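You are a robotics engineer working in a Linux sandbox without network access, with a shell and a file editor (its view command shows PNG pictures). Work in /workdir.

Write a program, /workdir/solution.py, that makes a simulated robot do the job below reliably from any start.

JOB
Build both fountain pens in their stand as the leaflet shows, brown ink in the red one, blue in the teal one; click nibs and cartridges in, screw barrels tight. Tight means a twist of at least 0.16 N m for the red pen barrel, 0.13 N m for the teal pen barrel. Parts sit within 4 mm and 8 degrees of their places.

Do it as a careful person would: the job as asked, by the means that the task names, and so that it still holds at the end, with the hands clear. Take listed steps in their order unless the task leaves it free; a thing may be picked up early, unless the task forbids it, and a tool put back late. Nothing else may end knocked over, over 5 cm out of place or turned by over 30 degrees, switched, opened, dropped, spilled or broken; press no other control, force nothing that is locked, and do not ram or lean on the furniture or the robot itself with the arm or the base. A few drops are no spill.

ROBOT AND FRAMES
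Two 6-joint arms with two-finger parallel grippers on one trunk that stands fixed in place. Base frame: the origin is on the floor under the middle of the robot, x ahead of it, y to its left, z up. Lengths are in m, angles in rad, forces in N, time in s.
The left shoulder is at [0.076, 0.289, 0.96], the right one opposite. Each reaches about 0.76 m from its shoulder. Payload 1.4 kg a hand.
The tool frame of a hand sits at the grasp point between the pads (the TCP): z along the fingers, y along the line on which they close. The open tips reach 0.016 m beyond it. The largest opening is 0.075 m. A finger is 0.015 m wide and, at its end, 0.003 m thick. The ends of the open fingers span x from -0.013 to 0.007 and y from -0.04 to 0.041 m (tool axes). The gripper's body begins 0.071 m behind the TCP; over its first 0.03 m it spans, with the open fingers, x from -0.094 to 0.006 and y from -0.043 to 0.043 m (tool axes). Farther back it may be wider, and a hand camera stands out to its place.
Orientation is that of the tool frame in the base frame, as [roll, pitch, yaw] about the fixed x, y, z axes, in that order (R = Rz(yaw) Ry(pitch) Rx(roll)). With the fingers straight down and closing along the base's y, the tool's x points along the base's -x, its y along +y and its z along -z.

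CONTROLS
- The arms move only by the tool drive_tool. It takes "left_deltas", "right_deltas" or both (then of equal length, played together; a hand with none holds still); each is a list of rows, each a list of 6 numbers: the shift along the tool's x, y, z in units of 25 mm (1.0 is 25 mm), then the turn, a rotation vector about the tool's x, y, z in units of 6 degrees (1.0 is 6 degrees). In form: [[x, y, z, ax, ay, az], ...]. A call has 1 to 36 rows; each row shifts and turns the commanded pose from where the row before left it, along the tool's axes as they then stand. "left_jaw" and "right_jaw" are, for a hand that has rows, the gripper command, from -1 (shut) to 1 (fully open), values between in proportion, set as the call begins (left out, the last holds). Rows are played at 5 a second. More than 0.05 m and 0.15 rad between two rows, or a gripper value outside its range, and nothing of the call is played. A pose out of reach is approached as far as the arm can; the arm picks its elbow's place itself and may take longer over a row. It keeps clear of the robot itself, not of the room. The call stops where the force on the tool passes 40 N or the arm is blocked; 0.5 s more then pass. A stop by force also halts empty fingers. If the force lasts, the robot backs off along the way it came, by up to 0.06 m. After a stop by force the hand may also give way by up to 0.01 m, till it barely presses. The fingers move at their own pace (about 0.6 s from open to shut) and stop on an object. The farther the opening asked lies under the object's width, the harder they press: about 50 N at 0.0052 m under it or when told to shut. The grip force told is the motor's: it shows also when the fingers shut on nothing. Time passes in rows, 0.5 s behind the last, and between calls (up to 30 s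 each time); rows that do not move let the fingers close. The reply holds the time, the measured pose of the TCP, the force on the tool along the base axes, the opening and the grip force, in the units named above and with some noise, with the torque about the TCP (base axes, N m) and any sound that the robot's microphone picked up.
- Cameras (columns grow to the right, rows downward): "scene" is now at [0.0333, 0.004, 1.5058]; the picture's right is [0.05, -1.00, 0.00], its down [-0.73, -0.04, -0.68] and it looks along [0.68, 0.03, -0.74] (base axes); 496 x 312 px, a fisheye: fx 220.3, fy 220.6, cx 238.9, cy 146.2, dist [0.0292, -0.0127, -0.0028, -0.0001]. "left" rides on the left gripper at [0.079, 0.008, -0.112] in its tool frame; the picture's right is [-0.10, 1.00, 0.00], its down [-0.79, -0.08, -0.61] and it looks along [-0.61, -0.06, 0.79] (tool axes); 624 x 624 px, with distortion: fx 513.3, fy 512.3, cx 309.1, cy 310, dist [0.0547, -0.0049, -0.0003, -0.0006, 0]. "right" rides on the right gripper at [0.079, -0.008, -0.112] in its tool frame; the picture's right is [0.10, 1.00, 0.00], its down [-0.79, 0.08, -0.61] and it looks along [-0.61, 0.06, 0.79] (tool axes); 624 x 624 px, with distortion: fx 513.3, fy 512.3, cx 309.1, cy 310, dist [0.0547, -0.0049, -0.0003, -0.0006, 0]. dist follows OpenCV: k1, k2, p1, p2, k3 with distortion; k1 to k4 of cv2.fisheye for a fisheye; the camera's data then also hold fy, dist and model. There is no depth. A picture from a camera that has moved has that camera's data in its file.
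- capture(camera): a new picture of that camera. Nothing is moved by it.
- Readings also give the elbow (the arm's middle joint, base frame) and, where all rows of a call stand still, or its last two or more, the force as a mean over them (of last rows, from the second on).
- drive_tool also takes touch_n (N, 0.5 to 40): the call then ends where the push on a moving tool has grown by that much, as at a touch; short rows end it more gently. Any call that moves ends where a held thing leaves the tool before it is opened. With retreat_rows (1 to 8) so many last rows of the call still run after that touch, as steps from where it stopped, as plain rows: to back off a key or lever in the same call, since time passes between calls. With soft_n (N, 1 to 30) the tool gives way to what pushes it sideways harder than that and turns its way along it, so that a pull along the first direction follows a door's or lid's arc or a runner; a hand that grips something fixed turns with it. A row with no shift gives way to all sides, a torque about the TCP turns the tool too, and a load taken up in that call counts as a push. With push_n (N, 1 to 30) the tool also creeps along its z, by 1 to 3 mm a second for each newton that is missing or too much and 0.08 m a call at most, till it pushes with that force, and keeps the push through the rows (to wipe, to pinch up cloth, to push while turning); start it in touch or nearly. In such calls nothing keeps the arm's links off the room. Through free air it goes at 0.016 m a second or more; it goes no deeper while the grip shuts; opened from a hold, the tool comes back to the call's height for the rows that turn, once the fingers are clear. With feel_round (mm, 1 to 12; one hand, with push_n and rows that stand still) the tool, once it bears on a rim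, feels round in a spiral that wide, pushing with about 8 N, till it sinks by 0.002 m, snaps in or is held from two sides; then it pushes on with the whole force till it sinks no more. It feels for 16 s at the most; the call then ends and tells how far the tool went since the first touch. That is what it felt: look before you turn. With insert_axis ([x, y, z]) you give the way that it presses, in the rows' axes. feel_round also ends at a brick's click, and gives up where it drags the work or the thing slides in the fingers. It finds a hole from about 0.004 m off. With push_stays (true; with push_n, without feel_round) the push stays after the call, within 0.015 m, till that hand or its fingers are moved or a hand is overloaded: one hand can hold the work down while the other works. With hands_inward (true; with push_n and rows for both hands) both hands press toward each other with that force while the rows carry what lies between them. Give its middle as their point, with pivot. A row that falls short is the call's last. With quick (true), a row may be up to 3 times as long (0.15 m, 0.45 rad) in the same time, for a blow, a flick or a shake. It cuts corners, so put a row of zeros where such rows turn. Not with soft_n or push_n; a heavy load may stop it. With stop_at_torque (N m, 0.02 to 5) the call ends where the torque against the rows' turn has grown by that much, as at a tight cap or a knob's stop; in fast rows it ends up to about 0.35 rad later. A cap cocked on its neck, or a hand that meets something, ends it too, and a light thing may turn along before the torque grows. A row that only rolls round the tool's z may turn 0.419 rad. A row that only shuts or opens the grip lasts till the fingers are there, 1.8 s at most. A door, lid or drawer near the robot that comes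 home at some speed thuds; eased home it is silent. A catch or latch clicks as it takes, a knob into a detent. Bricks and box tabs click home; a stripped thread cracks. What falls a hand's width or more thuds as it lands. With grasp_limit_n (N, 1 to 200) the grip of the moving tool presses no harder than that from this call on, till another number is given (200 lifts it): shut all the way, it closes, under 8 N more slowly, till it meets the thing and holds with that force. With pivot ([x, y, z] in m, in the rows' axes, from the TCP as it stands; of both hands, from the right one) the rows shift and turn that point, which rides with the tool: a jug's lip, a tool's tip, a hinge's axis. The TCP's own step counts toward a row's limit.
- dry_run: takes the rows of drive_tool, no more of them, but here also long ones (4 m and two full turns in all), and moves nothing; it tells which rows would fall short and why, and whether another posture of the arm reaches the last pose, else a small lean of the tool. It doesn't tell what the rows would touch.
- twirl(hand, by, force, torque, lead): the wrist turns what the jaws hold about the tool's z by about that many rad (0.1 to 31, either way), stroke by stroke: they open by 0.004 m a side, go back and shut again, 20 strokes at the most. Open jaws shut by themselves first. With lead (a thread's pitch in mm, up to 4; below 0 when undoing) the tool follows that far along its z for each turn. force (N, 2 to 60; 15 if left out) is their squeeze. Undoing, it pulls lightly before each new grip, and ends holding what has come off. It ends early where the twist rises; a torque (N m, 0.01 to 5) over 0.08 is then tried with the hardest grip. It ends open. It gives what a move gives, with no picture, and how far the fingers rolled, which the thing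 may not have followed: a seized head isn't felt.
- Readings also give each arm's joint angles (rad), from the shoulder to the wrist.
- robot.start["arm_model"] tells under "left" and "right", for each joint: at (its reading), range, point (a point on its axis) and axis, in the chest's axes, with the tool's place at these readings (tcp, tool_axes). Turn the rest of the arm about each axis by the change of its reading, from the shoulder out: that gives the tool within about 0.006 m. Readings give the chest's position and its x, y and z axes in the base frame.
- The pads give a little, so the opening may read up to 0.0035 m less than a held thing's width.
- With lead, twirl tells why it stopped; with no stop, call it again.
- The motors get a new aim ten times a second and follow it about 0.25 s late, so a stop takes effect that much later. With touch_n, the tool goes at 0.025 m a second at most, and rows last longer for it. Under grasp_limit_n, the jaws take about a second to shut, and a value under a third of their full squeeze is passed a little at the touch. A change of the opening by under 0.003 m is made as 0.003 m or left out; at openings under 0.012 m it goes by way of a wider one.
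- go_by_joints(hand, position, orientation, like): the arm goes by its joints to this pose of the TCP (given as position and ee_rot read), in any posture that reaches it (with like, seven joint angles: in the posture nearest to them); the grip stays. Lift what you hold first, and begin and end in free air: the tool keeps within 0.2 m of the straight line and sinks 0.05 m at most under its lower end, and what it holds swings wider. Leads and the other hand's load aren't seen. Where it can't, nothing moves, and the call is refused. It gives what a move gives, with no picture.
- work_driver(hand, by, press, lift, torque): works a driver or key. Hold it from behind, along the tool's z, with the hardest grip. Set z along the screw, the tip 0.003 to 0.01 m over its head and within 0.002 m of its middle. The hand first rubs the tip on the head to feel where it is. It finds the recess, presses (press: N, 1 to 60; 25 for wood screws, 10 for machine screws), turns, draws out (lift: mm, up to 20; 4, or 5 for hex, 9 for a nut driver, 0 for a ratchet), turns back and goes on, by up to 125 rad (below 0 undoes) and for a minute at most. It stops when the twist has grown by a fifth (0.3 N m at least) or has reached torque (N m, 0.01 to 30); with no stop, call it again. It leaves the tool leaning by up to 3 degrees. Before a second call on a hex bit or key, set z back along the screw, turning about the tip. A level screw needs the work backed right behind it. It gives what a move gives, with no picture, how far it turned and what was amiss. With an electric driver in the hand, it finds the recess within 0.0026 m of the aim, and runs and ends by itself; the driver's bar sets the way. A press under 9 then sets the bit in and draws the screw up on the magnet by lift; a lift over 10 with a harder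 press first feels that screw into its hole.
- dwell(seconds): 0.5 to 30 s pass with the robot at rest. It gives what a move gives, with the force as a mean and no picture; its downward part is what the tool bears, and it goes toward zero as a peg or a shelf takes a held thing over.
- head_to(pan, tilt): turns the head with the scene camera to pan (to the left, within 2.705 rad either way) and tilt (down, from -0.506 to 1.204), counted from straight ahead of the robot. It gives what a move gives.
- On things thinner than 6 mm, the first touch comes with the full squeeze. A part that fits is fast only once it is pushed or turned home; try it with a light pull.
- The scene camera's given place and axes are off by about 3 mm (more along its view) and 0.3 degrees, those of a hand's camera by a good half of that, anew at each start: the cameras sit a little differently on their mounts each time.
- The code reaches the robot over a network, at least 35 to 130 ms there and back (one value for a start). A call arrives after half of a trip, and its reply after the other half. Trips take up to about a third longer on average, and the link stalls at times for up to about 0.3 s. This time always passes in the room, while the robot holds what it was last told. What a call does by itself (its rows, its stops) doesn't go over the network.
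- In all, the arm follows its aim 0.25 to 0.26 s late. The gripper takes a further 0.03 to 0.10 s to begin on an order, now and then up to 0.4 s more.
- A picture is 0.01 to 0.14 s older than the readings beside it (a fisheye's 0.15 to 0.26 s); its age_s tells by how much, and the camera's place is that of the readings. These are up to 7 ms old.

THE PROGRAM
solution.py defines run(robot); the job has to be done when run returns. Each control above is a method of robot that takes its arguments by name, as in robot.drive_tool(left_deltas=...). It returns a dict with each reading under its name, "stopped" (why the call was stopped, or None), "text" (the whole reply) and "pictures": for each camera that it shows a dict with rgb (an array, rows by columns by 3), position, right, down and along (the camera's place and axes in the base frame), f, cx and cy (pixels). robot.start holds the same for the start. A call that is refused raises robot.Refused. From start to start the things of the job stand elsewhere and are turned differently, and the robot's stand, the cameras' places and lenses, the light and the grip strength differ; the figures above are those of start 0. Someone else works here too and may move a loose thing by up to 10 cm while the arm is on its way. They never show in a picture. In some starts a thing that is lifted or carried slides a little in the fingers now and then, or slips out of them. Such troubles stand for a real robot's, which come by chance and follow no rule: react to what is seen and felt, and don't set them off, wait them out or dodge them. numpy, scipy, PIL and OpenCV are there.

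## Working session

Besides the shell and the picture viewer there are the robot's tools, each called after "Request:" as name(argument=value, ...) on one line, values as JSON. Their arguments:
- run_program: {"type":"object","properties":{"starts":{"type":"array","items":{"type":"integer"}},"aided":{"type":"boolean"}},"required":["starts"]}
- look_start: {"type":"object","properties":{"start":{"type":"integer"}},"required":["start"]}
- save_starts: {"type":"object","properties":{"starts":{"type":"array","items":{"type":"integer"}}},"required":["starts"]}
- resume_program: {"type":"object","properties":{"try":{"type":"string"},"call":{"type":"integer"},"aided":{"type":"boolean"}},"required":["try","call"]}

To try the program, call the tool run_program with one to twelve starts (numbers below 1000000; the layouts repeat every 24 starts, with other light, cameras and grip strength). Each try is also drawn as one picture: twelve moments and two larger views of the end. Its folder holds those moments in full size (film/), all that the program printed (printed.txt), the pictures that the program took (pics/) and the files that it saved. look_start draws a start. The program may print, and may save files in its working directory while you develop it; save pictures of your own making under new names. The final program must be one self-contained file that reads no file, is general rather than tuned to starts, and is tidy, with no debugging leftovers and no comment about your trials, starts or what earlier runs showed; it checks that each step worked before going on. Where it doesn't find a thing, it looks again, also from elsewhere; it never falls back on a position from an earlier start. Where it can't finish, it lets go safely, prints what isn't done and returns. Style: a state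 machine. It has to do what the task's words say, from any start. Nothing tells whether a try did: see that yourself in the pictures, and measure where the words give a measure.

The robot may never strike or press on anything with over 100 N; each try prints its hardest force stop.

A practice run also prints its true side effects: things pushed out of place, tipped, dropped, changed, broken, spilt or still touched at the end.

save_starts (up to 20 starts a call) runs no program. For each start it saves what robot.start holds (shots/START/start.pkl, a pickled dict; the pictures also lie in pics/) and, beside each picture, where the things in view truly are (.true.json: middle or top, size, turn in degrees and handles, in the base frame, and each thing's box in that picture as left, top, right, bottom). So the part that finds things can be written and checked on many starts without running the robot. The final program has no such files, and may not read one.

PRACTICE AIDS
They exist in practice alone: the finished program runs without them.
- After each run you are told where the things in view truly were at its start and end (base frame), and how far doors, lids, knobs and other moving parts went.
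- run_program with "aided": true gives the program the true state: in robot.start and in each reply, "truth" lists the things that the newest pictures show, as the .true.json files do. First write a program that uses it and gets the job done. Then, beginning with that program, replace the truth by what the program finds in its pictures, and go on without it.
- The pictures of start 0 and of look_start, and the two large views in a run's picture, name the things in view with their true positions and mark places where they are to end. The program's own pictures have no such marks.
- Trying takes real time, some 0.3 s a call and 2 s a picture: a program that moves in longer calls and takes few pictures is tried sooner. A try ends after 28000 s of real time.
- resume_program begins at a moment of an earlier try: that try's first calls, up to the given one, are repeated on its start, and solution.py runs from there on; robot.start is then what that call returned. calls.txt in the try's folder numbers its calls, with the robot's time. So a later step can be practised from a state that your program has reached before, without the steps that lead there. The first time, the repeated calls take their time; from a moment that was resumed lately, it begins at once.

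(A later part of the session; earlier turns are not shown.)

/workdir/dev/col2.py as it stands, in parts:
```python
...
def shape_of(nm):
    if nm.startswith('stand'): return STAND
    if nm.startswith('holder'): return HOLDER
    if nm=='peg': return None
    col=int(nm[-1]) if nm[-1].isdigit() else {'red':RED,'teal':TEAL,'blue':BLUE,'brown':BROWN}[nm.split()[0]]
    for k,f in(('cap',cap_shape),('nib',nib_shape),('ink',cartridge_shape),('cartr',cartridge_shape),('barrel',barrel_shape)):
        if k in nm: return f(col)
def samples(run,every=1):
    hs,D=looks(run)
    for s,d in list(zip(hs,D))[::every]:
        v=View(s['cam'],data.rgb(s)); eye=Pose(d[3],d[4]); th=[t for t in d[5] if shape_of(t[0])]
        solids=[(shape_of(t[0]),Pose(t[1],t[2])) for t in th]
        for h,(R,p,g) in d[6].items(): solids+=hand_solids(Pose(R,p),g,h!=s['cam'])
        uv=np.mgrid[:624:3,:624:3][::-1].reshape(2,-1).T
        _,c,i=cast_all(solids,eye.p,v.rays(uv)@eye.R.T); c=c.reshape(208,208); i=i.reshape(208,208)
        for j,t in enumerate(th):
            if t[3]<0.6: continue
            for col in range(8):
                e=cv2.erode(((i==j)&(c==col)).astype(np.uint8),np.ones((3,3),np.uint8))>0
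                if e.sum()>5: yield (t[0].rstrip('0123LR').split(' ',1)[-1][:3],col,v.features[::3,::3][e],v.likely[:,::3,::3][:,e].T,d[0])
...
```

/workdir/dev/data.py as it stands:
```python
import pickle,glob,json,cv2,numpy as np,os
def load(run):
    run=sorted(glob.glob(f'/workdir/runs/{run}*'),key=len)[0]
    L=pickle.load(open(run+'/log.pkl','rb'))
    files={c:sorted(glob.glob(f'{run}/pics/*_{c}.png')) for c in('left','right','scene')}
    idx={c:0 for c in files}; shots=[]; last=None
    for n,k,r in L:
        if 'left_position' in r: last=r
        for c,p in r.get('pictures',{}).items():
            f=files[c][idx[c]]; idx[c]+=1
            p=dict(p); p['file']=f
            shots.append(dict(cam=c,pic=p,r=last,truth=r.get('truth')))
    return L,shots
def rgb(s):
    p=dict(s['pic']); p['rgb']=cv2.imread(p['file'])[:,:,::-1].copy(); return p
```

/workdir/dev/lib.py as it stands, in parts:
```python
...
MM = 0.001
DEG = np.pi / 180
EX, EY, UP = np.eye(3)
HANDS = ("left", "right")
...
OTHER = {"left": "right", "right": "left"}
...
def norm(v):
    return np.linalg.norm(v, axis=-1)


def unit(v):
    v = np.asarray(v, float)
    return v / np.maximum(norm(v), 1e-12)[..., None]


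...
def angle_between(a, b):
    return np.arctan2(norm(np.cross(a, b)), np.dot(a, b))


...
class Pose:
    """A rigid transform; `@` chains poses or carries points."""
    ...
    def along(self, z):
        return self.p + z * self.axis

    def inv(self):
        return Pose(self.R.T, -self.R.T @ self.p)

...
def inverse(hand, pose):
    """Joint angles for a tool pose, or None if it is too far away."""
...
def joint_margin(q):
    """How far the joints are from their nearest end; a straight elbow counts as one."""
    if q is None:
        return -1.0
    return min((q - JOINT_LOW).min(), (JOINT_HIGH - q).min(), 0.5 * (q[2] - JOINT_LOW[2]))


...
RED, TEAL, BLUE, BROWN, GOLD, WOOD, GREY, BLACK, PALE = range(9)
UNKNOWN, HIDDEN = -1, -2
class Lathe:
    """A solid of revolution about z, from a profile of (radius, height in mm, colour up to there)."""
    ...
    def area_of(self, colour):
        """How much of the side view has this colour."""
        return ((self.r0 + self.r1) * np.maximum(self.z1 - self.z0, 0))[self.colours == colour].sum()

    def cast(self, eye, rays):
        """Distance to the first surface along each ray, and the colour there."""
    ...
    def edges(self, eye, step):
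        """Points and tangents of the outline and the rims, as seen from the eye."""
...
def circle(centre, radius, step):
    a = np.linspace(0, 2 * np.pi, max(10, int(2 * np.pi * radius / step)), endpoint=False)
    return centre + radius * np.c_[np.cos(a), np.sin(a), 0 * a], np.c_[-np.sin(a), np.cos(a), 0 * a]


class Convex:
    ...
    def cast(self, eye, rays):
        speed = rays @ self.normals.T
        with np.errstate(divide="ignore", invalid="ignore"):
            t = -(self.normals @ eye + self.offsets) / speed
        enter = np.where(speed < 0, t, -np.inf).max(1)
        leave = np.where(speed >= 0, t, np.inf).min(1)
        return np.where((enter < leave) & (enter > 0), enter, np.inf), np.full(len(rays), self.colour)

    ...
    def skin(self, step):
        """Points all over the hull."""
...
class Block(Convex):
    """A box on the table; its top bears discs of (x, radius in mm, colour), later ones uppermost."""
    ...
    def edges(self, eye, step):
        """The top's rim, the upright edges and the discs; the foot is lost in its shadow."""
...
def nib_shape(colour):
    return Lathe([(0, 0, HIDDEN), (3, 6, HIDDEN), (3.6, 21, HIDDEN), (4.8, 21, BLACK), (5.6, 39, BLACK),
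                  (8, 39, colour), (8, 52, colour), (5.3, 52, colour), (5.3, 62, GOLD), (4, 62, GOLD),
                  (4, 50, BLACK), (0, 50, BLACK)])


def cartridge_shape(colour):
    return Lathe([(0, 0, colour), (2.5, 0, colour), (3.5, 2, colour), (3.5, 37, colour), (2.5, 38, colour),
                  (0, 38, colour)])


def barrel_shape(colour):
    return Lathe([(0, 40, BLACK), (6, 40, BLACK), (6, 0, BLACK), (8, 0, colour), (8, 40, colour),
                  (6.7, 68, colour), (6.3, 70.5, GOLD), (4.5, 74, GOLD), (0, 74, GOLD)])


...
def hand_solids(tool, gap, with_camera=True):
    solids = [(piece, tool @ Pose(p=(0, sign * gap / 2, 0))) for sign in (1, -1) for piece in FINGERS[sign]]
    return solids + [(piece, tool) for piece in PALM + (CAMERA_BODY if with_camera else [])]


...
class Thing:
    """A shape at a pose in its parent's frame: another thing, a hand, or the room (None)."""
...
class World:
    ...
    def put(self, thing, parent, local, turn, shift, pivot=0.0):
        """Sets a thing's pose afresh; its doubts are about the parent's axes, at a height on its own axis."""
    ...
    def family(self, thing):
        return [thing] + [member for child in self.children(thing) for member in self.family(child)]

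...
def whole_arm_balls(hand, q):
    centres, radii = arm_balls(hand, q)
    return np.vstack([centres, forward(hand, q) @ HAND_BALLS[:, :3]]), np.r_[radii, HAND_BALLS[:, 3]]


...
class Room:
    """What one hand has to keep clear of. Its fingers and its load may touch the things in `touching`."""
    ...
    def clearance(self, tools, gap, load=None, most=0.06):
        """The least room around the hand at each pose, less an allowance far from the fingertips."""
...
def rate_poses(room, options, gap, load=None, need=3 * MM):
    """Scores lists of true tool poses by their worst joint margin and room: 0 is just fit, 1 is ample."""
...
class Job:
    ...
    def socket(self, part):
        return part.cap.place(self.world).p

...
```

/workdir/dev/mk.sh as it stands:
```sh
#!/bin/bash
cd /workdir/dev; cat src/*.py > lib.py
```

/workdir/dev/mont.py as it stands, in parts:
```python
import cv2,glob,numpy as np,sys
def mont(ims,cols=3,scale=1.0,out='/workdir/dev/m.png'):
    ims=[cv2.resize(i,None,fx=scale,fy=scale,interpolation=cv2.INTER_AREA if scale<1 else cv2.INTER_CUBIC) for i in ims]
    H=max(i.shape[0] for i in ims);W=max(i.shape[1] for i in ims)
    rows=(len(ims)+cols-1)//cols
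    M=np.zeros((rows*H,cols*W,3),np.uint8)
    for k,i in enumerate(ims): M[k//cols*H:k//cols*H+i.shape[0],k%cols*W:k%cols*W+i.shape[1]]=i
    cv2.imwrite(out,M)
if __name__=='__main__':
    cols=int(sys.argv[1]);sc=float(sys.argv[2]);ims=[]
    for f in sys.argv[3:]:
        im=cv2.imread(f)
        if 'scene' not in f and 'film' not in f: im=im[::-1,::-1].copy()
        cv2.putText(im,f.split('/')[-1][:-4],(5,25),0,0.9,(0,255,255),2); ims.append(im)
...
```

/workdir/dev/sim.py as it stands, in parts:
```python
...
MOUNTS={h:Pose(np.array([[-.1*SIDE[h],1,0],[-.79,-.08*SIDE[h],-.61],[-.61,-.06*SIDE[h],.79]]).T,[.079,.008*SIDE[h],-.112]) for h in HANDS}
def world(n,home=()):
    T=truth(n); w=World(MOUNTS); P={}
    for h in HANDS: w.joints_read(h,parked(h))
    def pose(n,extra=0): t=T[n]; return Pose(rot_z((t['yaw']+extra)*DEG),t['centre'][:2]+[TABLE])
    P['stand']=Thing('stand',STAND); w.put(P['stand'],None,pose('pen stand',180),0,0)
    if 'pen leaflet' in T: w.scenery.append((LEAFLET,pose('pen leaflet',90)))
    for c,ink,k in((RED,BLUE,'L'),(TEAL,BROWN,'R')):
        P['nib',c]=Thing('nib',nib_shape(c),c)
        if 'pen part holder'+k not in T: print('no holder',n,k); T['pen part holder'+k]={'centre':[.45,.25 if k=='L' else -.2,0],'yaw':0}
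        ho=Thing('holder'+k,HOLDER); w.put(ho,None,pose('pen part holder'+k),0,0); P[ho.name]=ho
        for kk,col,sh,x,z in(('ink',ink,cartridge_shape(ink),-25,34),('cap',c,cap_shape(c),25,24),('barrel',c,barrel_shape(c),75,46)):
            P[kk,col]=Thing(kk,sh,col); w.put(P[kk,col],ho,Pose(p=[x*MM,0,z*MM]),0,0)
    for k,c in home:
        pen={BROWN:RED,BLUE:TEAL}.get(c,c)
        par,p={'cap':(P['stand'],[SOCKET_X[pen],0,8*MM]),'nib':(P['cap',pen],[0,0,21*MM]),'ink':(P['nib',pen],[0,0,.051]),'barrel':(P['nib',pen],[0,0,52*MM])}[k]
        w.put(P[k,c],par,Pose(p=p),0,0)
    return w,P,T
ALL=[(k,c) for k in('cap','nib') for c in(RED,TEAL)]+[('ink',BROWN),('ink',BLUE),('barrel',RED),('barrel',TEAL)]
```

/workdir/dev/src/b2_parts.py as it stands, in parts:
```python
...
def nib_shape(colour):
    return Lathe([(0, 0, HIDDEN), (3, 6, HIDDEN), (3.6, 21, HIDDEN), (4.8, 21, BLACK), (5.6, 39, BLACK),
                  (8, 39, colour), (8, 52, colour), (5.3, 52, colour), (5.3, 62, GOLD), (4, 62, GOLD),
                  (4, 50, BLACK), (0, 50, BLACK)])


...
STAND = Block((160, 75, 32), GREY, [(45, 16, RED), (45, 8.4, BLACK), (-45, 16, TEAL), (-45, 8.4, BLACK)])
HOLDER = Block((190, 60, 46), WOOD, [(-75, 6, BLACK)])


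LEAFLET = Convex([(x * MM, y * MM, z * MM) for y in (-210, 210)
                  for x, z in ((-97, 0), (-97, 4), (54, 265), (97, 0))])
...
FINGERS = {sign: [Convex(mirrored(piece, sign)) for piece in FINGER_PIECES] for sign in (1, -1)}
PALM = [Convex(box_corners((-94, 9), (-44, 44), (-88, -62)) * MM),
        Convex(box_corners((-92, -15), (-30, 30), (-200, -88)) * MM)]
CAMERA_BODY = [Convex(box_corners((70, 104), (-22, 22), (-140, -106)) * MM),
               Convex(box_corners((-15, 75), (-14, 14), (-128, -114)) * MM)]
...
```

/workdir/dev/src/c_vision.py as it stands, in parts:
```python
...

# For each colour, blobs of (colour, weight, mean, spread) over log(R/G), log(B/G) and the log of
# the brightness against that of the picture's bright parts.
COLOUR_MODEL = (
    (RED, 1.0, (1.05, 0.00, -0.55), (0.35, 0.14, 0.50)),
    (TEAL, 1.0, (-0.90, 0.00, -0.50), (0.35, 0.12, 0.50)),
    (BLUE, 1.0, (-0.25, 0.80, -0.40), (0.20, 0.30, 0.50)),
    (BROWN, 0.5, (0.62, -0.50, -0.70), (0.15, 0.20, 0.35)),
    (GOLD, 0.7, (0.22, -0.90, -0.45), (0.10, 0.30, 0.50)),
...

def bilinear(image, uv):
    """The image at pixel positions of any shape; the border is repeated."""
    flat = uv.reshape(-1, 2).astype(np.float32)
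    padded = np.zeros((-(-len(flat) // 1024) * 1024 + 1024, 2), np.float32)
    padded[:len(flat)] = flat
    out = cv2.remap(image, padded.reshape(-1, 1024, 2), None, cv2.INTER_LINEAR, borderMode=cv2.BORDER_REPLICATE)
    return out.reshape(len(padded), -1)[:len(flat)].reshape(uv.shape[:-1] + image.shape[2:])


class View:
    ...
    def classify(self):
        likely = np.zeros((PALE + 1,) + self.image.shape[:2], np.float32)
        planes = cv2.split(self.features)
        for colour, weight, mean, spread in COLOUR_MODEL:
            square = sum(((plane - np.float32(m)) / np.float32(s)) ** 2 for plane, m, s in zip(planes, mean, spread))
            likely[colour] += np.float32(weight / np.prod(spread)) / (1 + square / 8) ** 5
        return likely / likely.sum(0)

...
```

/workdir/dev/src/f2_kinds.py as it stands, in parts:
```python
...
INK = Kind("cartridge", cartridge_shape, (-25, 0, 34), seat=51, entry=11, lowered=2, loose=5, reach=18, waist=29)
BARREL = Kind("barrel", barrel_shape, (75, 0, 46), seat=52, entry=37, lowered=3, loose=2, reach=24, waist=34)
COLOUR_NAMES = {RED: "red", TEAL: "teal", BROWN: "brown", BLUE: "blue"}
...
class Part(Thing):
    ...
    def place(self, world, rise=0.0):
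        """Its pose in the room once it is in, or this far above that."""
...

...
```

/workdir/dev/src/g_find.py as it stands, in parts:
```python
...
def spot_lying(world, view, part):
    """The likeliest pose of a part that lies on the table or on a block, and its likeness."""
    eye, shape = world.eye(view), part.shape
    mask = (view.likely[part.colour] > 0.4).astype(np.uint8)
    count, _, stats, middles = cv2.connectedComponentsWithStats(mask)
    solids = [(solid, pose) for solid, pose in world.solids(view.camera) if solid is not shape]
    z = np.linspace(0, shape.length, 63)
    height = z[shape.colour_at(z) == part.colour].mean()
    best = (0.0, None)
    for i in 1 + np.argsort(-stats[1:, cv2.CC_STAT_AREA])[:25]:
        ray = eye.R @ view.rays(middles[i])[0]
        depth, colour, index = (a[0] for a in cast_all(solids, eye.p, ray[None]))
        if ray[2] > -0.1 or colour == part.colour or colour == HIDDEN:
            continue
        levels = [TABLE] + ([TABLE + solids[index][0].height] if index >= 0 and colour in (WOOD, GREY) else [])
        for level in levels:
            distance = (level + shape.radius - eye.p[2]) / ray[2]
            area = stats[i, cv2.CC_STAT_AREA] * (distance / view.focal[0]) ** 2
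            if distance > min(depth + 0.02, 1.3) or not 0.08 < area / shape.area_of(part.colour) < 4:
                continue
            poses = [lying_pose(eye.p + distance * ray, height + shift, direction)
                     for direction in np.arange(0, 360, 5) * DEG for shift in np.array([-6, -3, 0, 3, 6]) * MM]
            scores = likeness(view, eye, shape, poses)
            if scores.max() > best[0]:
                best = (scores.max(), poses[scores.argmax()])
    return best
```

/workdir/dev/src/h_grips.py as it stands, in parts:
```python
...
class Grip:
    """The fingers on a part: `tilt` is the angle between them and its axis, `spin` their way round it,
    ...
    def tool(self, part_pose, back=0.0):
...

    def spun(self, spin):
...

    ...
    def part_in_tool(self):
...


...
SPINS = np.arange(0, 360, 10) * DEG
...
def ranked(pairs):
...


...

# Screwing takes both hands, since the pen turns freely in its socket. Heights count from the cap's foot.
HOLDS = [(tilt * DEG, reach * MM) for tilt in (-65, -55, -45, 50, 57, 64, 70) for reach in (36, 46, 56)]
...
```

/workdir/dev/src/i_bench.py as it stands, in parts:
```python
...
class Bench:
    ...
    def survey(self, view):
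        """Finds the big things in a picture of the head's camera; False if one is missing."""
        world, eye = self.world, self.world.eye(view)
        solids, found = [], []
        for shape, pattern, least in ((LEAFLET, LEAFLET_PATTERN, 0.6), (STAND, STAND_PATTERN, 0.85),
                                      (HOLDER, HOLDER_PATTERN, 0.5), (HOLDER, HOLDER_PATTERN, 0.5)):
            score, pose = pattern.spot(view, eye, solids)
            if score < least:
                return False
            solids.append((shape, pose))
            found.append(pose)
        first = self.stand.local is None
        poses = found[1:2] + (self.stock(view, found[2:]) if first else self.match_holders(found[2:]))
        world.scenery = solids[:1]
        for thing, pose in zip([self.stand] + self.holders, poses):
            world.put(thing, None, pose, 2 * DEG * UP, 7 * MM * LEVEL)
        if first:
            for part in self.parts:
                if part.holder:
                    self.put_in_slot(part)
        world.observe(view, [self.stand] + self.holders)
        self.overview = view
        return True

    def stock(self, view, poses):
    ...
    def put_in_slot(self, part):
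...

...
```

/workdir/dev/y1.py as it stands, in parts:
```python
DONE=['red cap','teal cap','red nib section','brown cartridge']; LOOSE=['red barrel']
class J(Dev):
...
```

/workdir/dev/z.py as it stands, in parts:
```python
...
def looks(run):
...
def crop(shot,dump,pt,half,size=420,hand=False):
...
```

```bash
cd /workdir/dev; export OMP_NUM_THREADS=1; python3 - <<'E'
s=open('col2.py').read()
s=s.replace("th=[t for t in d[5] if shape_of(t[0])]","th=[(*t,1)[:4] for t in d[5] if shape_of(t[0])]")
s=s.replace("for h,(R,p,g) in d[6].items(): solids+=hand_solids(Pose(R,p),g,h!=s['cam'])","for h,x in d[6].items(): solids+=hand_solids(Pose(x[0],x[1]),s['r'][h+'_finger_gap'],h!=s['cam'])")
open('col2.py','w').write(s)
s=open('src/c_vision.py').read()
a=s.index('# For each colour, blobs'); b=s.index('def bilinear')
s=s[:a]+'''# For each colour its weight, mean and spread over log(R/G), log(B/G) and the log of the brightness against
# that of the picture's bright parts. In the head's coarse pictures small things blend with what is behind them.
HAND_COLOURS = {
    RED: (1.0, (1.00, -0.05, -0.45), (0.25, 0.13, 0.40)),
    TEAL: (1.0, (-0.80, -0.02, -0.55), (0.30, 0.10, 0.40)),
    BLUE: (1.0, (-0.25, 0.80, -0.40), (0.18, 0.28, 0.40)),
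    BROWN: (0.5, (0.54, -0.52, -0.65), (0.09, 0.15, 0.30)),
    GOLD: (0.6, (0.24, -0.95, -0.40), (0.09, 0.25, 0.45)),
    WOOD: (1.0, (0.25, -0.41, -0.33), (0.07, 0.10, 0.35)),
    GREY: (1.0, (-0.01, 0.02, -0.70), (0.06, 0.08, 0.22)),
    BLACK: (1.3, (0.01, 0.00, -1.55), (0.09, 0.11, 0.42)),
    PALE: (2.0, (0.02, -0.08, -0.08), (0.05, 0.08, 0.19)),
}
HEAD_COLOURS = {
    RED: (1.0, (0.68, -0.18, -0.55), (0.18, 0.15, 0.25)),
    TEAL: (1.0, (-0.40, -0.10, -0.62), (0.16, 0.09, 0.25)),
    BLUE: (0.3, (0.16, 0.15, -0.72), (0.09, 0.13, 0.20)),
    BROWN: (0.1, (0.38, -0.56, -0.60), (0.06, 0.09, 0.14)),
    GOLD: (0.1, (0.11, -0.42, -0.42), (0.07, 0.12, 0.20)),
    WOOD: (1.0, (0.25, -0.42, -0.36), (0.06, 0.08, 0.25)),
    GREY: (1.0, (-0.01, -0.01, -0.78), (0.05, 0.07, 0.20)),
    BLACK: (1.0, (0.03, -0.10, -1.35), (0.12, 0.13, 0.35)),
    PALE: (2.0, (0.03, -0.10, -0.10), (0.05, 0.08, 0.19)),
}


'''+s[b:]
s=s.replace("for colour, weight, mean, spread in COLOUR_MODEL:","for colour, (weight, mean, spread) in (HEAD_COLOURS if self.fisheye else HAND_COLOURS).items():").replace("likely[colour] += np","likely[colour] = np")
open('src/c_vision.py','w').write(s)
E
./mk.sh; python3 col2.py 011 012 013 019; python3 col.py | cut -c1-24,60-
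```

```text
RED   bar 30 [ 0.8  -0.09 -0.55] [0.22 0.04 0.34] [-1.9 -0.2] RED 0.89 BROWN 0.06 WOOD 0.02
RED   cap 45 [ 1.17  0.04 -0.52] [0.22 0.07 0.24] [-1.02 -0.29] RED 0.98 BROWN 0.02 WOOD 0.00
RED   nib 54 [ 0.88 -0.05 -0.43] [0.25 0.05 0.34] [-1.42 -0.14] RED 0.86 BROWN 0.06 BLACK 0.02
RED   sta 44 [ 0.91  0.02 -0.29] [0.12 0.03 0.2 ] [-0.8  -0.18] RED 0.99 BROWN 0.01 TEAL 0.00
TEAL  bar 23 [-0.68 -0.06 -0.71] [0.18 0.04 0.26] [-1.34 -0.4 ] TEAL 0.96 BLACK 0.03 BLUE 0.01
TEAL  cap 36 [-1.16  0.   -0.82] [0.36 0.03 0.29] [-1.35 -0.44] TEAL 0.99 BLUE 0.00 BLACK 0.00
TEAL  nib 7 [-0.68 -0.04 -0.55] [0.25 0.05 0.32] [-1.36  0.  ] TEAL 0.91 BLACK 0.03 PALE 0.03
TEAL  sta 30 [-0.88  0.01 -0.4 ] [0.23 0.02 0.3 ] [-1.04 -0.26] TEAL 0.98 PALE 0.01 BLUE 0.00
BLUE  ink 4 [-0.2   0.72 -0.54] [0.05 0.05 0.18] [-0.84 -0.24] BLUE 1.00 BLACK 0.00 GREY 0.00
BROWN ink 26 [ 0.46 -0.41 -0.8 ] [0.07 0.13 0.34] [-2.1  -0.42] BROWN 0.71 WOOD 0.19 BLACK 0.04
GOLD  bar 32 [ 0.21 -0.87 -0.53] [0.02 0.09 0.23] [-1.45 -0.01] GOLD 0.87 WOOD 0.10 PALE 0.02
GOLD  cap 64 [ 0.22 -0.94 -0.38] [0.03 0.11 0.29] [-1.13 -0.09] GOLD 0.91 RED 0.03 WOOD 0.03
GOLD  nib 47 [ 0.19 -0.86 -0.23] [0.08 0.27 0.43] [-1.43  0.15] GOLD 0.71 PALE 0.15 WOOD 0.11
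WOOD  hol 69 [ 0.25 -0.41 -0.52] [0.03 0.04 0.24] [-0.87 -0.09] WOOD 0.95 GOLD 0.02 PALE 0.01
GREY  sta 58 [-0.01 -0.   -0.63] [0.03 0.05 0.19] [-1.2  -0.49] GREY 0.81 BLACK 0.12 PALE 0.07
BLACK cap 23 [ 0.07 -0.05 -2.55] [0.07 0.06 0.4 ] [-3.13 -2.06] BLACK 0.98 GOLD 0.01 WOOD 0.00
BLACK hol 4 [ 0.26 -0.41 -0.75] [0.03 0.03 0.24] [-1.51 -0.56] WOOD 0.90 GOLD 0.05 BROWN 0.05
BLACK nib 32 [ 0.06 -0.13 -1.26] [0.31 0.74 0.3 ] [-1.71 -0.53] BLACK 0.35 GOLD 0.31 BROWN 0.21
scene RED   barrel    4312] RED 1.00 BROWN 0.00 WOOD 0.00
scene RED   cap       1309] RED 1.00 BROWN 0.00 WOOD 0.00
scene RED   nib       793] RED 0.91 PALE 0.03 WOOD 0.02
scene RED   stand     466] RED 0.99 BLUE 0.01 BLACK 0.00
scene TEAL  barrel    4914] TEAL 0.97 BLACK 0.02 GREY 0.01
scene TEAL  cap       1511] TEAL 0.88 BLACK 0.09 GREY 0.02
scene TEAL  nib       823] TEAL 0.98 BLACK 0.01 GREY 0.01
scene TEAL  stand     488] TEAL 1.00 BLACK 0.00 RED 0.00
scene BLUE  cartridge 503] BLUE 0.72 BLACK 0.10 RED 0.09
scene BROWN cartridge 36 ] BROWN 0.58 WOOD 0.39 RED 0.03
scene GOLD  barrel    903] WOOD 0.58 GOLD 0.27 PALE 0.07
scene GOLD  cap       6 ] RED 0.78 WOOD 0.06 GOLD 0.06
scene GOLD  nib       56 ] WOOD 0.36 PALE 0.26 GOLD 0.18
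scene WOOD  holder    240.14] WOOD 0.97 GOLD 0.01 RED 0.01
scene GREY  stand     120.07] GREY 0.91 BLACK 0.04 PALE 0.02
scene BLACK cap       56 ] RED 0.42 BROWN 0.25 WOOD 0.19
scene BLACK holder    607] BROWN 0.57 WOOD 0.20 RED 0.19
scene BLACK nib       112 ] BLACK 0.72 GREY 0.12 TEAL 0.05
scene BLACK stand     1623] TEAL 0.52 RED 0.44 BLACK 0.04
scene PALE  table     87.08] PALE 0.97 WOOD 0.01 GREY 0.00
hand  RED   barrel    69.14] RED 0.99 BROWN 0.01 TEAL 0.00
hand  RED   cap       28.11] RED 0.99 BROWN 0.01 TEAL 0.00
hand  RED   nib       7512] RED 0.96 BROWN 0.02 WOOD 0.00
hand  RED   stand     3204] RED 1.00 BROWN 0.00 TEAL 0.00
hand  TEAL  barrel    68.19] TEAL 0.98 BLACK 0.01 BLUE 0.01
hand  TEAL  cap       23.17] TEAL 0.96 BLACK 0.02 BLUE 0.01
hand  TEAL  nib       10.14] TEAL 0.99 BLUE 0.01 BLACK 0.00
hand  TEAL  stand     2206] TEAL 0.94 BLACK 0.04 GREY 0.02
hand  BLUE  cartridge 9013] BLUE 1.00 BLACK 0.00 GREY 0.00
hand  BROWN cartridge 5914] BROWN 0.93 WOOD 0.05 GOLD 0.01
hand  GOLD  barrel    11.1 ] GOLD 0.84 WOOD 0.15 PALE 0.01
hand  GOLD  cap       3409] GOLD 0.99 BROWN 0.01 WOOD 0.00
hand  GOLD  nib       412 ] GOLD 0.82 WOOD 0.12 PALE 0.04
hand  WOOD  holder    27 0.21] WOOD 0.97 GOLD 0.02 PALE 0.00
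hand  GREY  stand     800.16] GREY 0.85 BLACK 0.11 PALE 0.03
hand  BLACK cap       3623] BLACK 0.86 WOOD 0.06 GOLD 0.04
hand  BLACK holder    944 ] WOOD 0.70 GOLD 0.15 BROWN 0.13
hand  BLACK nib       11.25] BLACK 0.62 GREY 0.35 PALE 0.02
hand  BLACK stand     6826] BLACK 0.94 GREY 0.05 TEAL 0.01
hand  PALE  table     510.07] PALE 0.95 WOOD 0.02 GREY 0.02
```

```bash
cd /workdir/dev; export OMP_NUM_THREADS=1; cat > t.py <<'E'
from z import *
import pickle
for run in('011','012','013'):
    hs,D=looks(run)
    for s,d in zip(hs,D):
        eye=Pose(d[3],d[4]); 
        for t in d[5]:
            if t[0]=='nib0':
                P=Pose(t[1],t[2]); c=eye.inv()@P.along(.04)
                if c[2]<0.22 and c[2]>0 and angle_between(c,UP)<.5: print(run,d[0],d[2],s['cam'][0],round(norm(c)*1000),round(angle_between(eye.R@c,P.axis)/DEG),end=' | ')
E
python3 t.py
```

```text
011 1 far r 213 135 | 011 2 near r 171 142 | 011 3 at r 160 144 | 011 4 touch r 160 143 | 011 5 held r 161 144 | 011 6 over r 161 144 | 011 8 al r 160 145 | 011 10 al r 160 145 | 011 13 after r 215 135 | 011 15 far l 214 133 | 011 16 near l 169 129 | 011 17 at l 146 124 | 011 18 pressed l 145 121 | 011 19 after l 190 130 | 012 1 far l 223 142 | 012 2 near l 176 139 | 012 3 at l 153 134 | 012 4 shut l 151 134 | 012 5 pressed l 151 133 | 012 6 pulled l 157 136 | 012 7 after l 195 138 | 012 12 over r 192 139 | 012 14 al r 188 137 | 012 16 al r 185 135 | 012 20 after r 218 135 | 013 5 over l 225 155 | 013 7 al l 214 154 | 013 9 al l 209 153 | 
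```

```bash
cd /workdir/dev; export OMP_NUM_THREADS=1; cat > t.py <<'E'
from z import *
ims=[]
for run,n,h in(('011',2,.035),('011',5,.035),('011',8,.035),('011',19,.047),('012',2,.05),('012',7,.05)):
    hs,D=looks(run); d=D[n-1]; t=[t for t in d[5] if t[0]=='nib0'][0]; P=Pose(t[1],t[2])
    im,f=crop(hs[n-1],d,P.along(h),.024 if h>.04 else .03,420)
    sh=nib_shape(RED); pts,_=sh.edges(P.inv()@d[4],.0015)
    dd,_=sh.cast(P.inv()@d[4],unit(pts-P.inv()@d[4])); vis=dd>norm(pts-P.inv()@d[4])-.0005
    for u in f(P@pts[vis]): cv2.circle(im,tuple(np.round(u).astype(int)),1,(255,255,0),-1)
    ims.append(im)
mont(ims,3)
E
python3 t.py
```

```text
(no output)
```

View /workdir/dev/m.png

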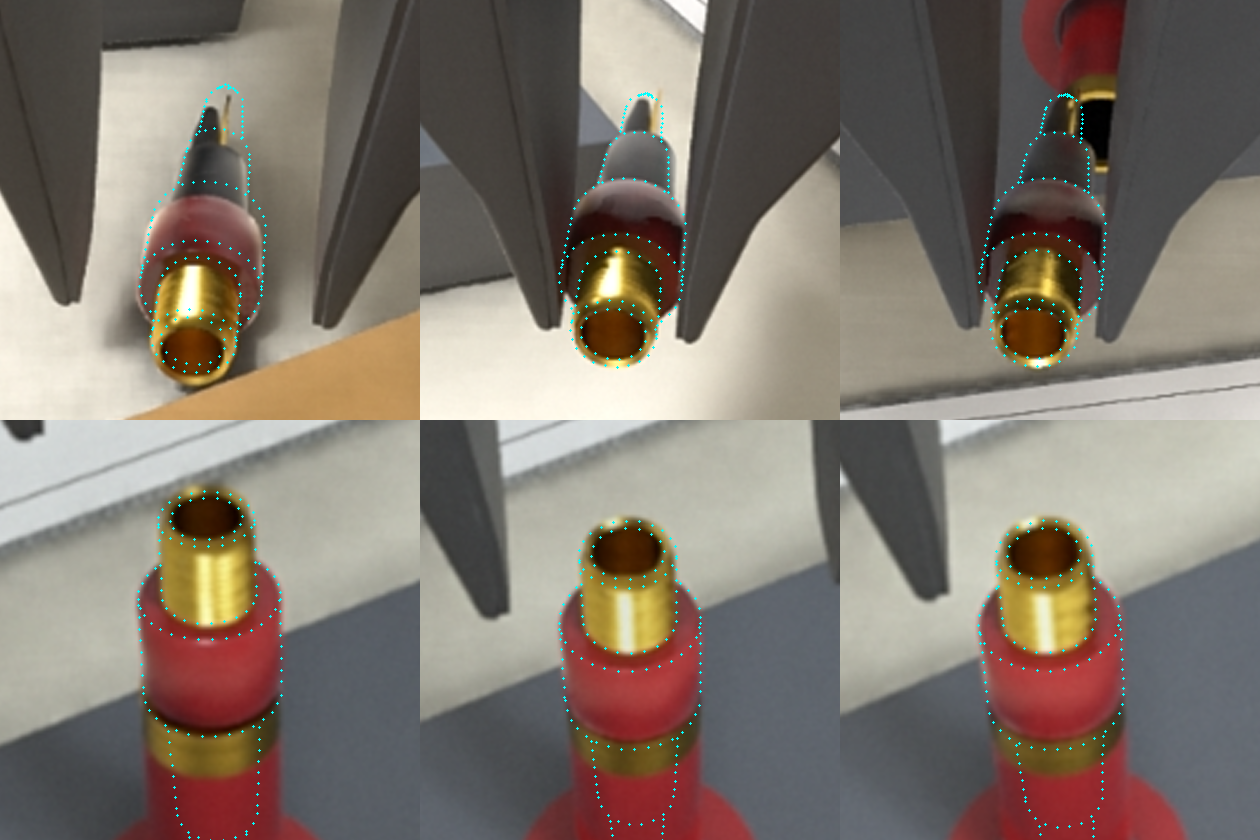

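```bash
cd /workdir/dev; export OMP_NUM_THREADS=1; cat > t.py <<'E'
from z import *
ims=[]
for run,n,nm,h,hw in(('019',1,'red barrel',.03,.05),('019',10,'red barrel',.03,.05),('019',6,'red barrel',.05,.035),('013',3,'barrel0',.045,.045),('012',10,'ink3',.025,.025),('012',20,'ink3',.02,.025)):
    hs,D=looks(run); d=D[n-1]; t=[t for t in d[5] if t[0]==nm][0]; P=Pose(t[1],t[2])
    im,f=crop(hs[n-1],d,P.along(h),hw,420)
    sh=barrel_shape(RED) if 'bar' in nm else cartridge_shape(BROWN); pts,_=sh.edges(P.inv()@d[4],.002)
    dd,_=sh.cast(P.inv()@d[4],unit(pts-P.inv()@d[4])); vis=dd>norm(pts-P.inv()@d[4])-.0005
    for u in f(P@pts[vis]): cv2.circle(im,tuple(np.round(u).astype(int)),1,(255,255,0),-1)
    ims.append(im)
mont(ims,3)
E
python3 t.py
```

```text
(no output)
```

View /workdir/dev/m.png

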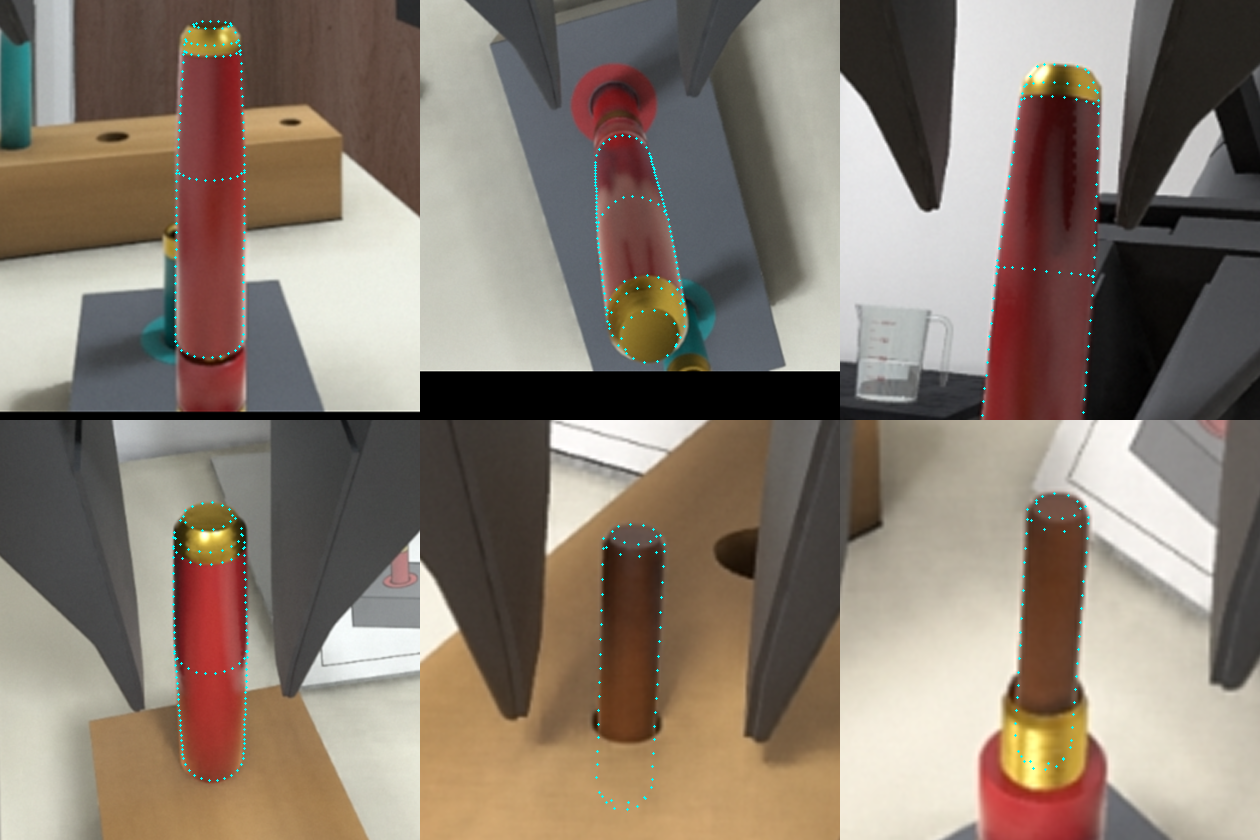

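```bash
cd /workdir/dev; export OMP_NUM_THREADS=1; python3 - <<'E'
def sub(p,a,b,n=1):
    s=open('src/'+p).read(); assert a in s,(p,a); open('src/'+p,'w').write(s.replace(a,b))
def between(p,a,b,new):
    s=open('src/'+p).read(); i=s.index(a); j=s.index(b,i) if b else len(s); open('src/'+p,'w').write(s[:i]+new+s[j:])
sub('b2_parts.py',"""(8, 39, colour), (8, 52, colour), (5.3, 52, colour), (5.3, 62, GOLD), (4, 62, GOLD),
                  (4, 50, BLACK), (0, 50, BLACK)])""","""(7.8, 39, colour), (7.8, 51.5, colour), (5.3, 51.5, colour), (5.3, 62, GOLD), (4, 62, GOLD),
                  (4, 50, BROWN), (0, 50, BROWN)])""")
sub('b2_parts.py',"HOLDER = Block((190, 60, 46), WOOD, [(-75, 6, BLACK)])\n\n\n","HOLDER = Block((190, 60, 46), WOOD, [])\nPEG = Lathe([(0, 0, HIDDEN), (5, 0, HIDDEN), (5, 20, HIDDEN), (0, 20, HIDDEN)])\n")
sub('f2_kinds.py',"seat=52, entry=37, lowered=3, loose=2","seat=51, entry=38, lowered=4, loose=3")
sub('i_bench.py',"""            for part in self.parts:
                if part.holder:
                    self.put_in_slot(part)
""","""            for holder in self.holders:
                world.put(Thing("peg", PEG), holder, BARREL.slot, 0, 0)
            for part in self.parts:
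                if part.holder:
                    self.put_in_slot(part)
""")
sub('g_find.py',"""            if distance > min(depth + 0.02, 1.3) or not 0.08 < area / shape.area_of(part.colour) < 4:
                continue
""","""            if distance > depth + 0.02 or norm(eye.p + distance * ray - part.cap.place(world).p) > 0.5:
                continue
            if not 0.08 < area / shape.area_of(part.colour) < 5:
                continue
""")
between('h_grips.py',"# Screwing takes both hands",None,'''# Screwing takes both hands, since the pen turns freely in its socket. These are the tilts and the heights
# over the cap's foot of the hand that holds and of the hand that turns.
HOLDS = list(itertools.product(np.array([-65, -55, -45, -36, -28, 64, 70, 76]) * DEG, (58 * MM, 46 * MM)))
TURNS = list(itertools.product(np.array([-40, 0, 24, 36, 50, 65, 80, 92]) * DEG, (120 * MM, 134 * MM)))
HOLD_PAD = 11 * MM
TURN_PAD = 9 * MM
TURN_GAP = 28 * MM


def hand_points(gap, fine):
    points = [piece.skin(3 * MM) if fine else piece.wire(7 * MM) for piece in FINGERS[1]]
    finger = np.vstack(points) + gap / 2 * EY
    body = [piece.skin(5 * MM) if fine else piece.wire(12 * MM) for piece in PALM + CAMERA_BODY]
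    return np.vstack([finger, finger * [1, -1, 1]] + body)


@functools.cache
def room_between_hands():
    """The room between the hands for each hold, each turning grip and each spin of one against the other."""
    trees = [cKDTree(hand_points(gap, True)) for gap in (15 * MM, TURN_GAP)]
    wires = [hand_points(gap, False) for gap in (TURN_GAP, 15 * MM)]
    table = np.zeros((len(HOLDS), len(TURNS), len(SPINS)))
    for (i, hold), (j, turn), k in itertools.product(enumerate(HOLDS), enumerate(TURNS), range(len(SPINS) // 2 + 1)):
        between = (Grip(None, hold[0], 0, hold[1], HOLD_PAD).part_in_tool()
                   @ Grip(None, turn[0], SPINS[k], turn[1], TURN_PAD).tool(Pose()))
        table[i, j, k] = table[i, j, -k] = min(
            (np.minimum(tree.query(pose @ wire, distance_upper_bound=0.02)[0], 0.02) - 0.03 * norm(wire)).min()
            for tree, wire, pose in zip(trees, wires, (between, between.inv())))
    return table


def screwing_plans(world, cap):
    """Triples of the holding grip, the turning grip at the start of a stroke, and its angle; the best first."""
    pen = Pose(p=world.pose(cap).p)
    plans = []
    for hand in HANDS:
        holds = [Grip(hand, tilt, spin, height, HOLD_PAD) for tilt, height in HOLDS for spin in SPINS]
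        turns = [Grip(OTHER[hand], tilt, spin, height, TURN_PAD) for tilt, height in TURNS for spin in SPINS]
        hold_scores, turn_scores = (
            rate_poses(Room(world, grips[0].hand, world.family(cap), without_other_arm=True),
                       [[grip.tool(pen), grip.tool(pen, 0.04)] for grip in grips], TURN_GAP, [], need=MM)
            for grips in (holds, turns))
        for i in np.flatnonzero(hold_scores > 0):
            between = np.roll(room_between_hands()[i // len(SPINS)], i % len(SPINS), 1)
            worst = np.minimum(turn_scores.reshape(between.shape), (between - 2 * MM) / (10 * MM))
            worst = np.minimum(worst, min(hold_scores[i], 0.8))
            for steps in range(1, 11):
                worst = np.minimum(worst, np.roll(worst, 1, 1))
                if steps >= 2 and worst.max() > 0:
                    score = worst.max() + 0.1 * hold_scores[i] - 1.6 / steps
                    plans.append((score, (holds[i], turns[worst.argmax()], steps * SPINS[1])))
    return ranked(plans)
''')
E
./mk.sh
python3 - <<'E'
s=open('sim.py').read()
s=s.replace("w.put(ho,None,pose('pen part holder'+k),0,0);","w.put(ho,None,pose('pen part holder'+k),0,0); w.put(Thing('peg',PEG),ho,BARREL.slot,0,0);")
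s=s.replace("    return T\nMOUNTS","""    if n<12:
        import d16
        for k,t in d16.get(n)[2].items(): T.setdefault(k,t)
    return T
MOUNTS""")
open('sim.py','w').write(s)
E
cat > t.py <<'E'
from sim import *
import time
for n in range(24):
    w,P,T=world(n,ALL)
    for c in(RED,TEAL):
        t=time.time(); pl=screwing_plans(w,P['cap',c]); p=w.pose(P['cap',c]).p; pen=Pose(p=p)
        def d(p):
            h,t,a=p; tl=[t.spun(s).tool(pen) for s in np.linspace(t.spin,t.spin-a,5)]
            hc=Room(w,h.hand,w.family(P['cap',c]),True).clearance([h.tool(pen)],TURN_GAP,[])[0]; tc=Room(w,t.hand,w.family(P['cap',c]),True).clearance(tl,TURN_GAP,[]).min()
            A=whole_arm_balls(h.hand,inverse(h.hand,h.tool(pen))); ab=min((norm(B[0][:,None]-A[0])-B[1][:,None]-A[1])[:9].min() for B in[whole_arm_balls(t.hand,inverse(t.hand,x)) for x in tl]); ba=min((norm(B[0][:,None]-A[0])-B[1][:,None]-A[1])[:,:9].min() for B in[whole_arm_balls(t.hand,inverse(t.hand,x)) for x in tl])
            return '%s %3d %3d %2d | %3d %3d %3d by %3d  room %2d %2d jm %2d %2d arms %3d'%(h.hand[0],round(h.tilt/DEG),round(h.spin/DEG),round(h.height/MM),round(t.tilt/DEG),round(t.spin/DEG),round(t.height/MM),round(a/DEG),hc/MM,tc/MM,joint_margin(inverse(h.hand,h.tool(pen)))/DEG,min(joint_margin(inverse(t.hand,x)) for x in tl)/DEG,min(ab,ba)/MM)
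        print(n,c,p[:2],len(pl),*[d(p) for p in pl[:1]])
E
python3 t.py
```

```text
0 0 [0.575 0.061] 10 l -36  90 58 |  80  50 134 by  50  room  2  2 jm 14 37 arms  59
0 1 [ 0.573 -0.029] 12 r -36 270 58 |  80 350 120 by  30  room 10 14 jm 10 34 arms  73
1 0 [0.545 0.009] 51 l -45  80 58 |  80  90 134 by  80  room  6  7 jm 12 17 arms  88
1 1 [0.471 0.059] 128 l -36  70 58 |  80 100 134 by 100  room 12 10 jm 27 15 arms  71
2 0 [ 0.469 -0.082] 168 l -55  70 58 |  65 100 134 by  80  room 19  9 jm 18 22 arms 104
2 1 [ 0.387 -0.044] 521 l -55  60 58 |  65 100 120 by 100  room 19 18 jm 30 24 arms  92
3 0 [0.344 0.097] 256 l -36  90 58 |  80  90 120 by  80  room 12 16 jm 12 16 arms  73
3 1 [0.416 0.043] 213 l -36  80 58 |  80  80 134 by  70  room 14 11 jm 18 21 arms  78
4 0 [0.509 0.004] 106 l -55  80 58 |  50 100 134 by  60  room 20 17 jm 19 18 arms  90
4 1 [0.419 0.008] 340 l -55  70 58 |  65 110 120 by 100  room 17 22 jm 32 23 arms  93
5 0 [ 0.537 -0.071] 91 r -36 270 58 |  80 310 120 by  50  room 11  9 jm 14 13 arms  97
5 1 [ 0.447 -0.065] 301 r -36 290 58 |  80   0 134 by 100  room 10 46 jm 32 16 arms  73
6 0 [0.479 0.032] 179 r -55 280 58 |  50 320 134 by  60  room 20 13 jm 10 28 arms  93
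6 1 [0.389 0.02 ] 576 r -45 300 58 |  80  10 134 by 100  room 23 13 jm 32 13 arms  84
7 0 [0.415 0.116] 233 l -36  90 58 |  80 100 120 by  90  room  6 16 jm 19 23 arms  73
7 1 [0.495 0.076] 87 l -36  70 58 |  80 100 134 by  80  room 11 11 jm 21 15 arms  86
8 0 [0.478 0.009] 190 l -55  70 58 |  65 100 120 by  90  room 16 17 jm 20 25 arms  91
8 1 [0.414 0.071] 210 l -36  60 58 |  80  90 134 by 100  room 11 10 jm 29 16 arms  58
9 0 [0.406 0.04 ] 362 r -36 300 58 |  80  10 134 by 100  room 14 22 jm 28 13 arms  74
9 1 [0.484 0.086] 173 l -55  80 58 |  50 100 134 by  60  room 16 18 jm 30 17 arms  85
10 0 [0.527 0.055] 82 l -55  80 58 |  80  50 134 by  60  room 16 11 jm 20 28 arms  67
10 1 [ 0.537 -0.035] 25 r -36 270 58 |  80   0 134 by  40  room  6  6 jm  9 33 arms  59
no holder 11 L
11 0 [ 0.547 -0.012] 125 r -45 280 58 |  80   0 134 by  90  room  7  6 jm 11 17 arms  76
11 1 [0.609 0.054] 10 l  70 270 58 |  65  80 134 by  60  room  3  4 jm 11 15 arms  74
12 0 [0.429 0.018] 150 l -55  80 58 |  65 110 134 by 100  room  8 16 jm 17 23 arms  93
12 1 [0.369 0.086] 217 l -36  60 58 |  80  80 134 by  80  room 11 14 jm 37 20 arms  83
13 0 [ 0.441 -0.061] 399 r -36 290 58 |  80   0 134 by 100  room 11 38 jm 33 16 arms  74
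13 1 [ 0.525 -0.093] 76 r -36 270 58 |  80 290 120 by  30  room 12 12 jm 17 15 arms  98
14 0 [0.405 0.107] 229 r -45 300 58 |  65 310 134 by  40  room 24  8 jm 21 24 arms  97
14 1 [0.315 0.117] 438 l -36  70 58 |  80 110 134 by 100  room 12 25 jm 40 20 arms  90
15 0 [0.57  0.011] 33 l -36  90 58 |  80  40 134 by  40  room 17 10 jm  8 35 arms  59
15 1 [ 0.564 -0.079] 24 r -36 270 58 |  80   0 134 by  50  room  5  7 jm 16 36 arms  59
16 0 [0.372 0.006] 266 r -36 300 58 |  80  10 134 by 100  room 10 11 jm 33 12 arms  76
16 1 [0.438 0.068] 252 l -55  70 58 |  50 110 134 by  80  room 18 13 jm 31 22 arms  83
17 0 [0.534 0.048] 23 r -65 150 58 |  24 350 134 by  40  room  3 30 jm 10 18 arms  -3
17 1 [0.552 0.136] 4 l -28  80 46 |  92  30 134 by  30  room  4 11 jm 14 24 arms  52
18 0 [ 0.376 -0.055] 519 l -55  60 58 |  65 100 120 by 100  room 20 10 jm 32 23 arms  93
18 1 [ 0.45  -0.105] 128 l -55  70 58 |  65 100 134 by  90  room 18  8 jm 13 22 arms 100
19 0 [0.44  0.011] 68 r -36 300 58 |  80  10 134 by  60  room 10 16 jm 22 18 arms  70
19 1 [0.46  0.099] 166 l -55  80 58 |  50 100 134 by  60  room 16 20 jm 33 22 arms  84
20 0 [ 0.446 -0.067] 81 r -36 300 58 |  80  10 134 by  50  room 10 13 jm 22 19 arms  46
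20 1 [0.446 0.023] 159 l -45  70 58 |  80  40 120 by  50  room 17 13 jm 30 18 arms  76
21 0 [0.45 0.06] 117 l -36  60 46 |  80  30 120 by  40  room 12 15 jm 22 20 arms  50
21 1 [ 0.438 -0.03 ] 134 r -36 300 58 |  80  10 134 by  60  room 17 11 jm 25 21 arms  61
22 0 [0.461 0.03 ] 127 r -45 290 58 |  80  10 134 by  80  room 14 10 jm 25 19 arms  76
22 1 [0.501 0.11 ] 5 l  64 270 58 |  65 100 134 by  40  room  2  3 jm 24 20 arms  82
23 0 [ 0.409 -0.02 ] 275 l -55  70 58 |  50 110 134 by  80  room 19 18 jm 25 34 arms  90
23 1 [ 0.319 -0.016] 696 l -55  70 58 |  65 110 120 by 100  room 17 22 jm 17 20 arms  98
```

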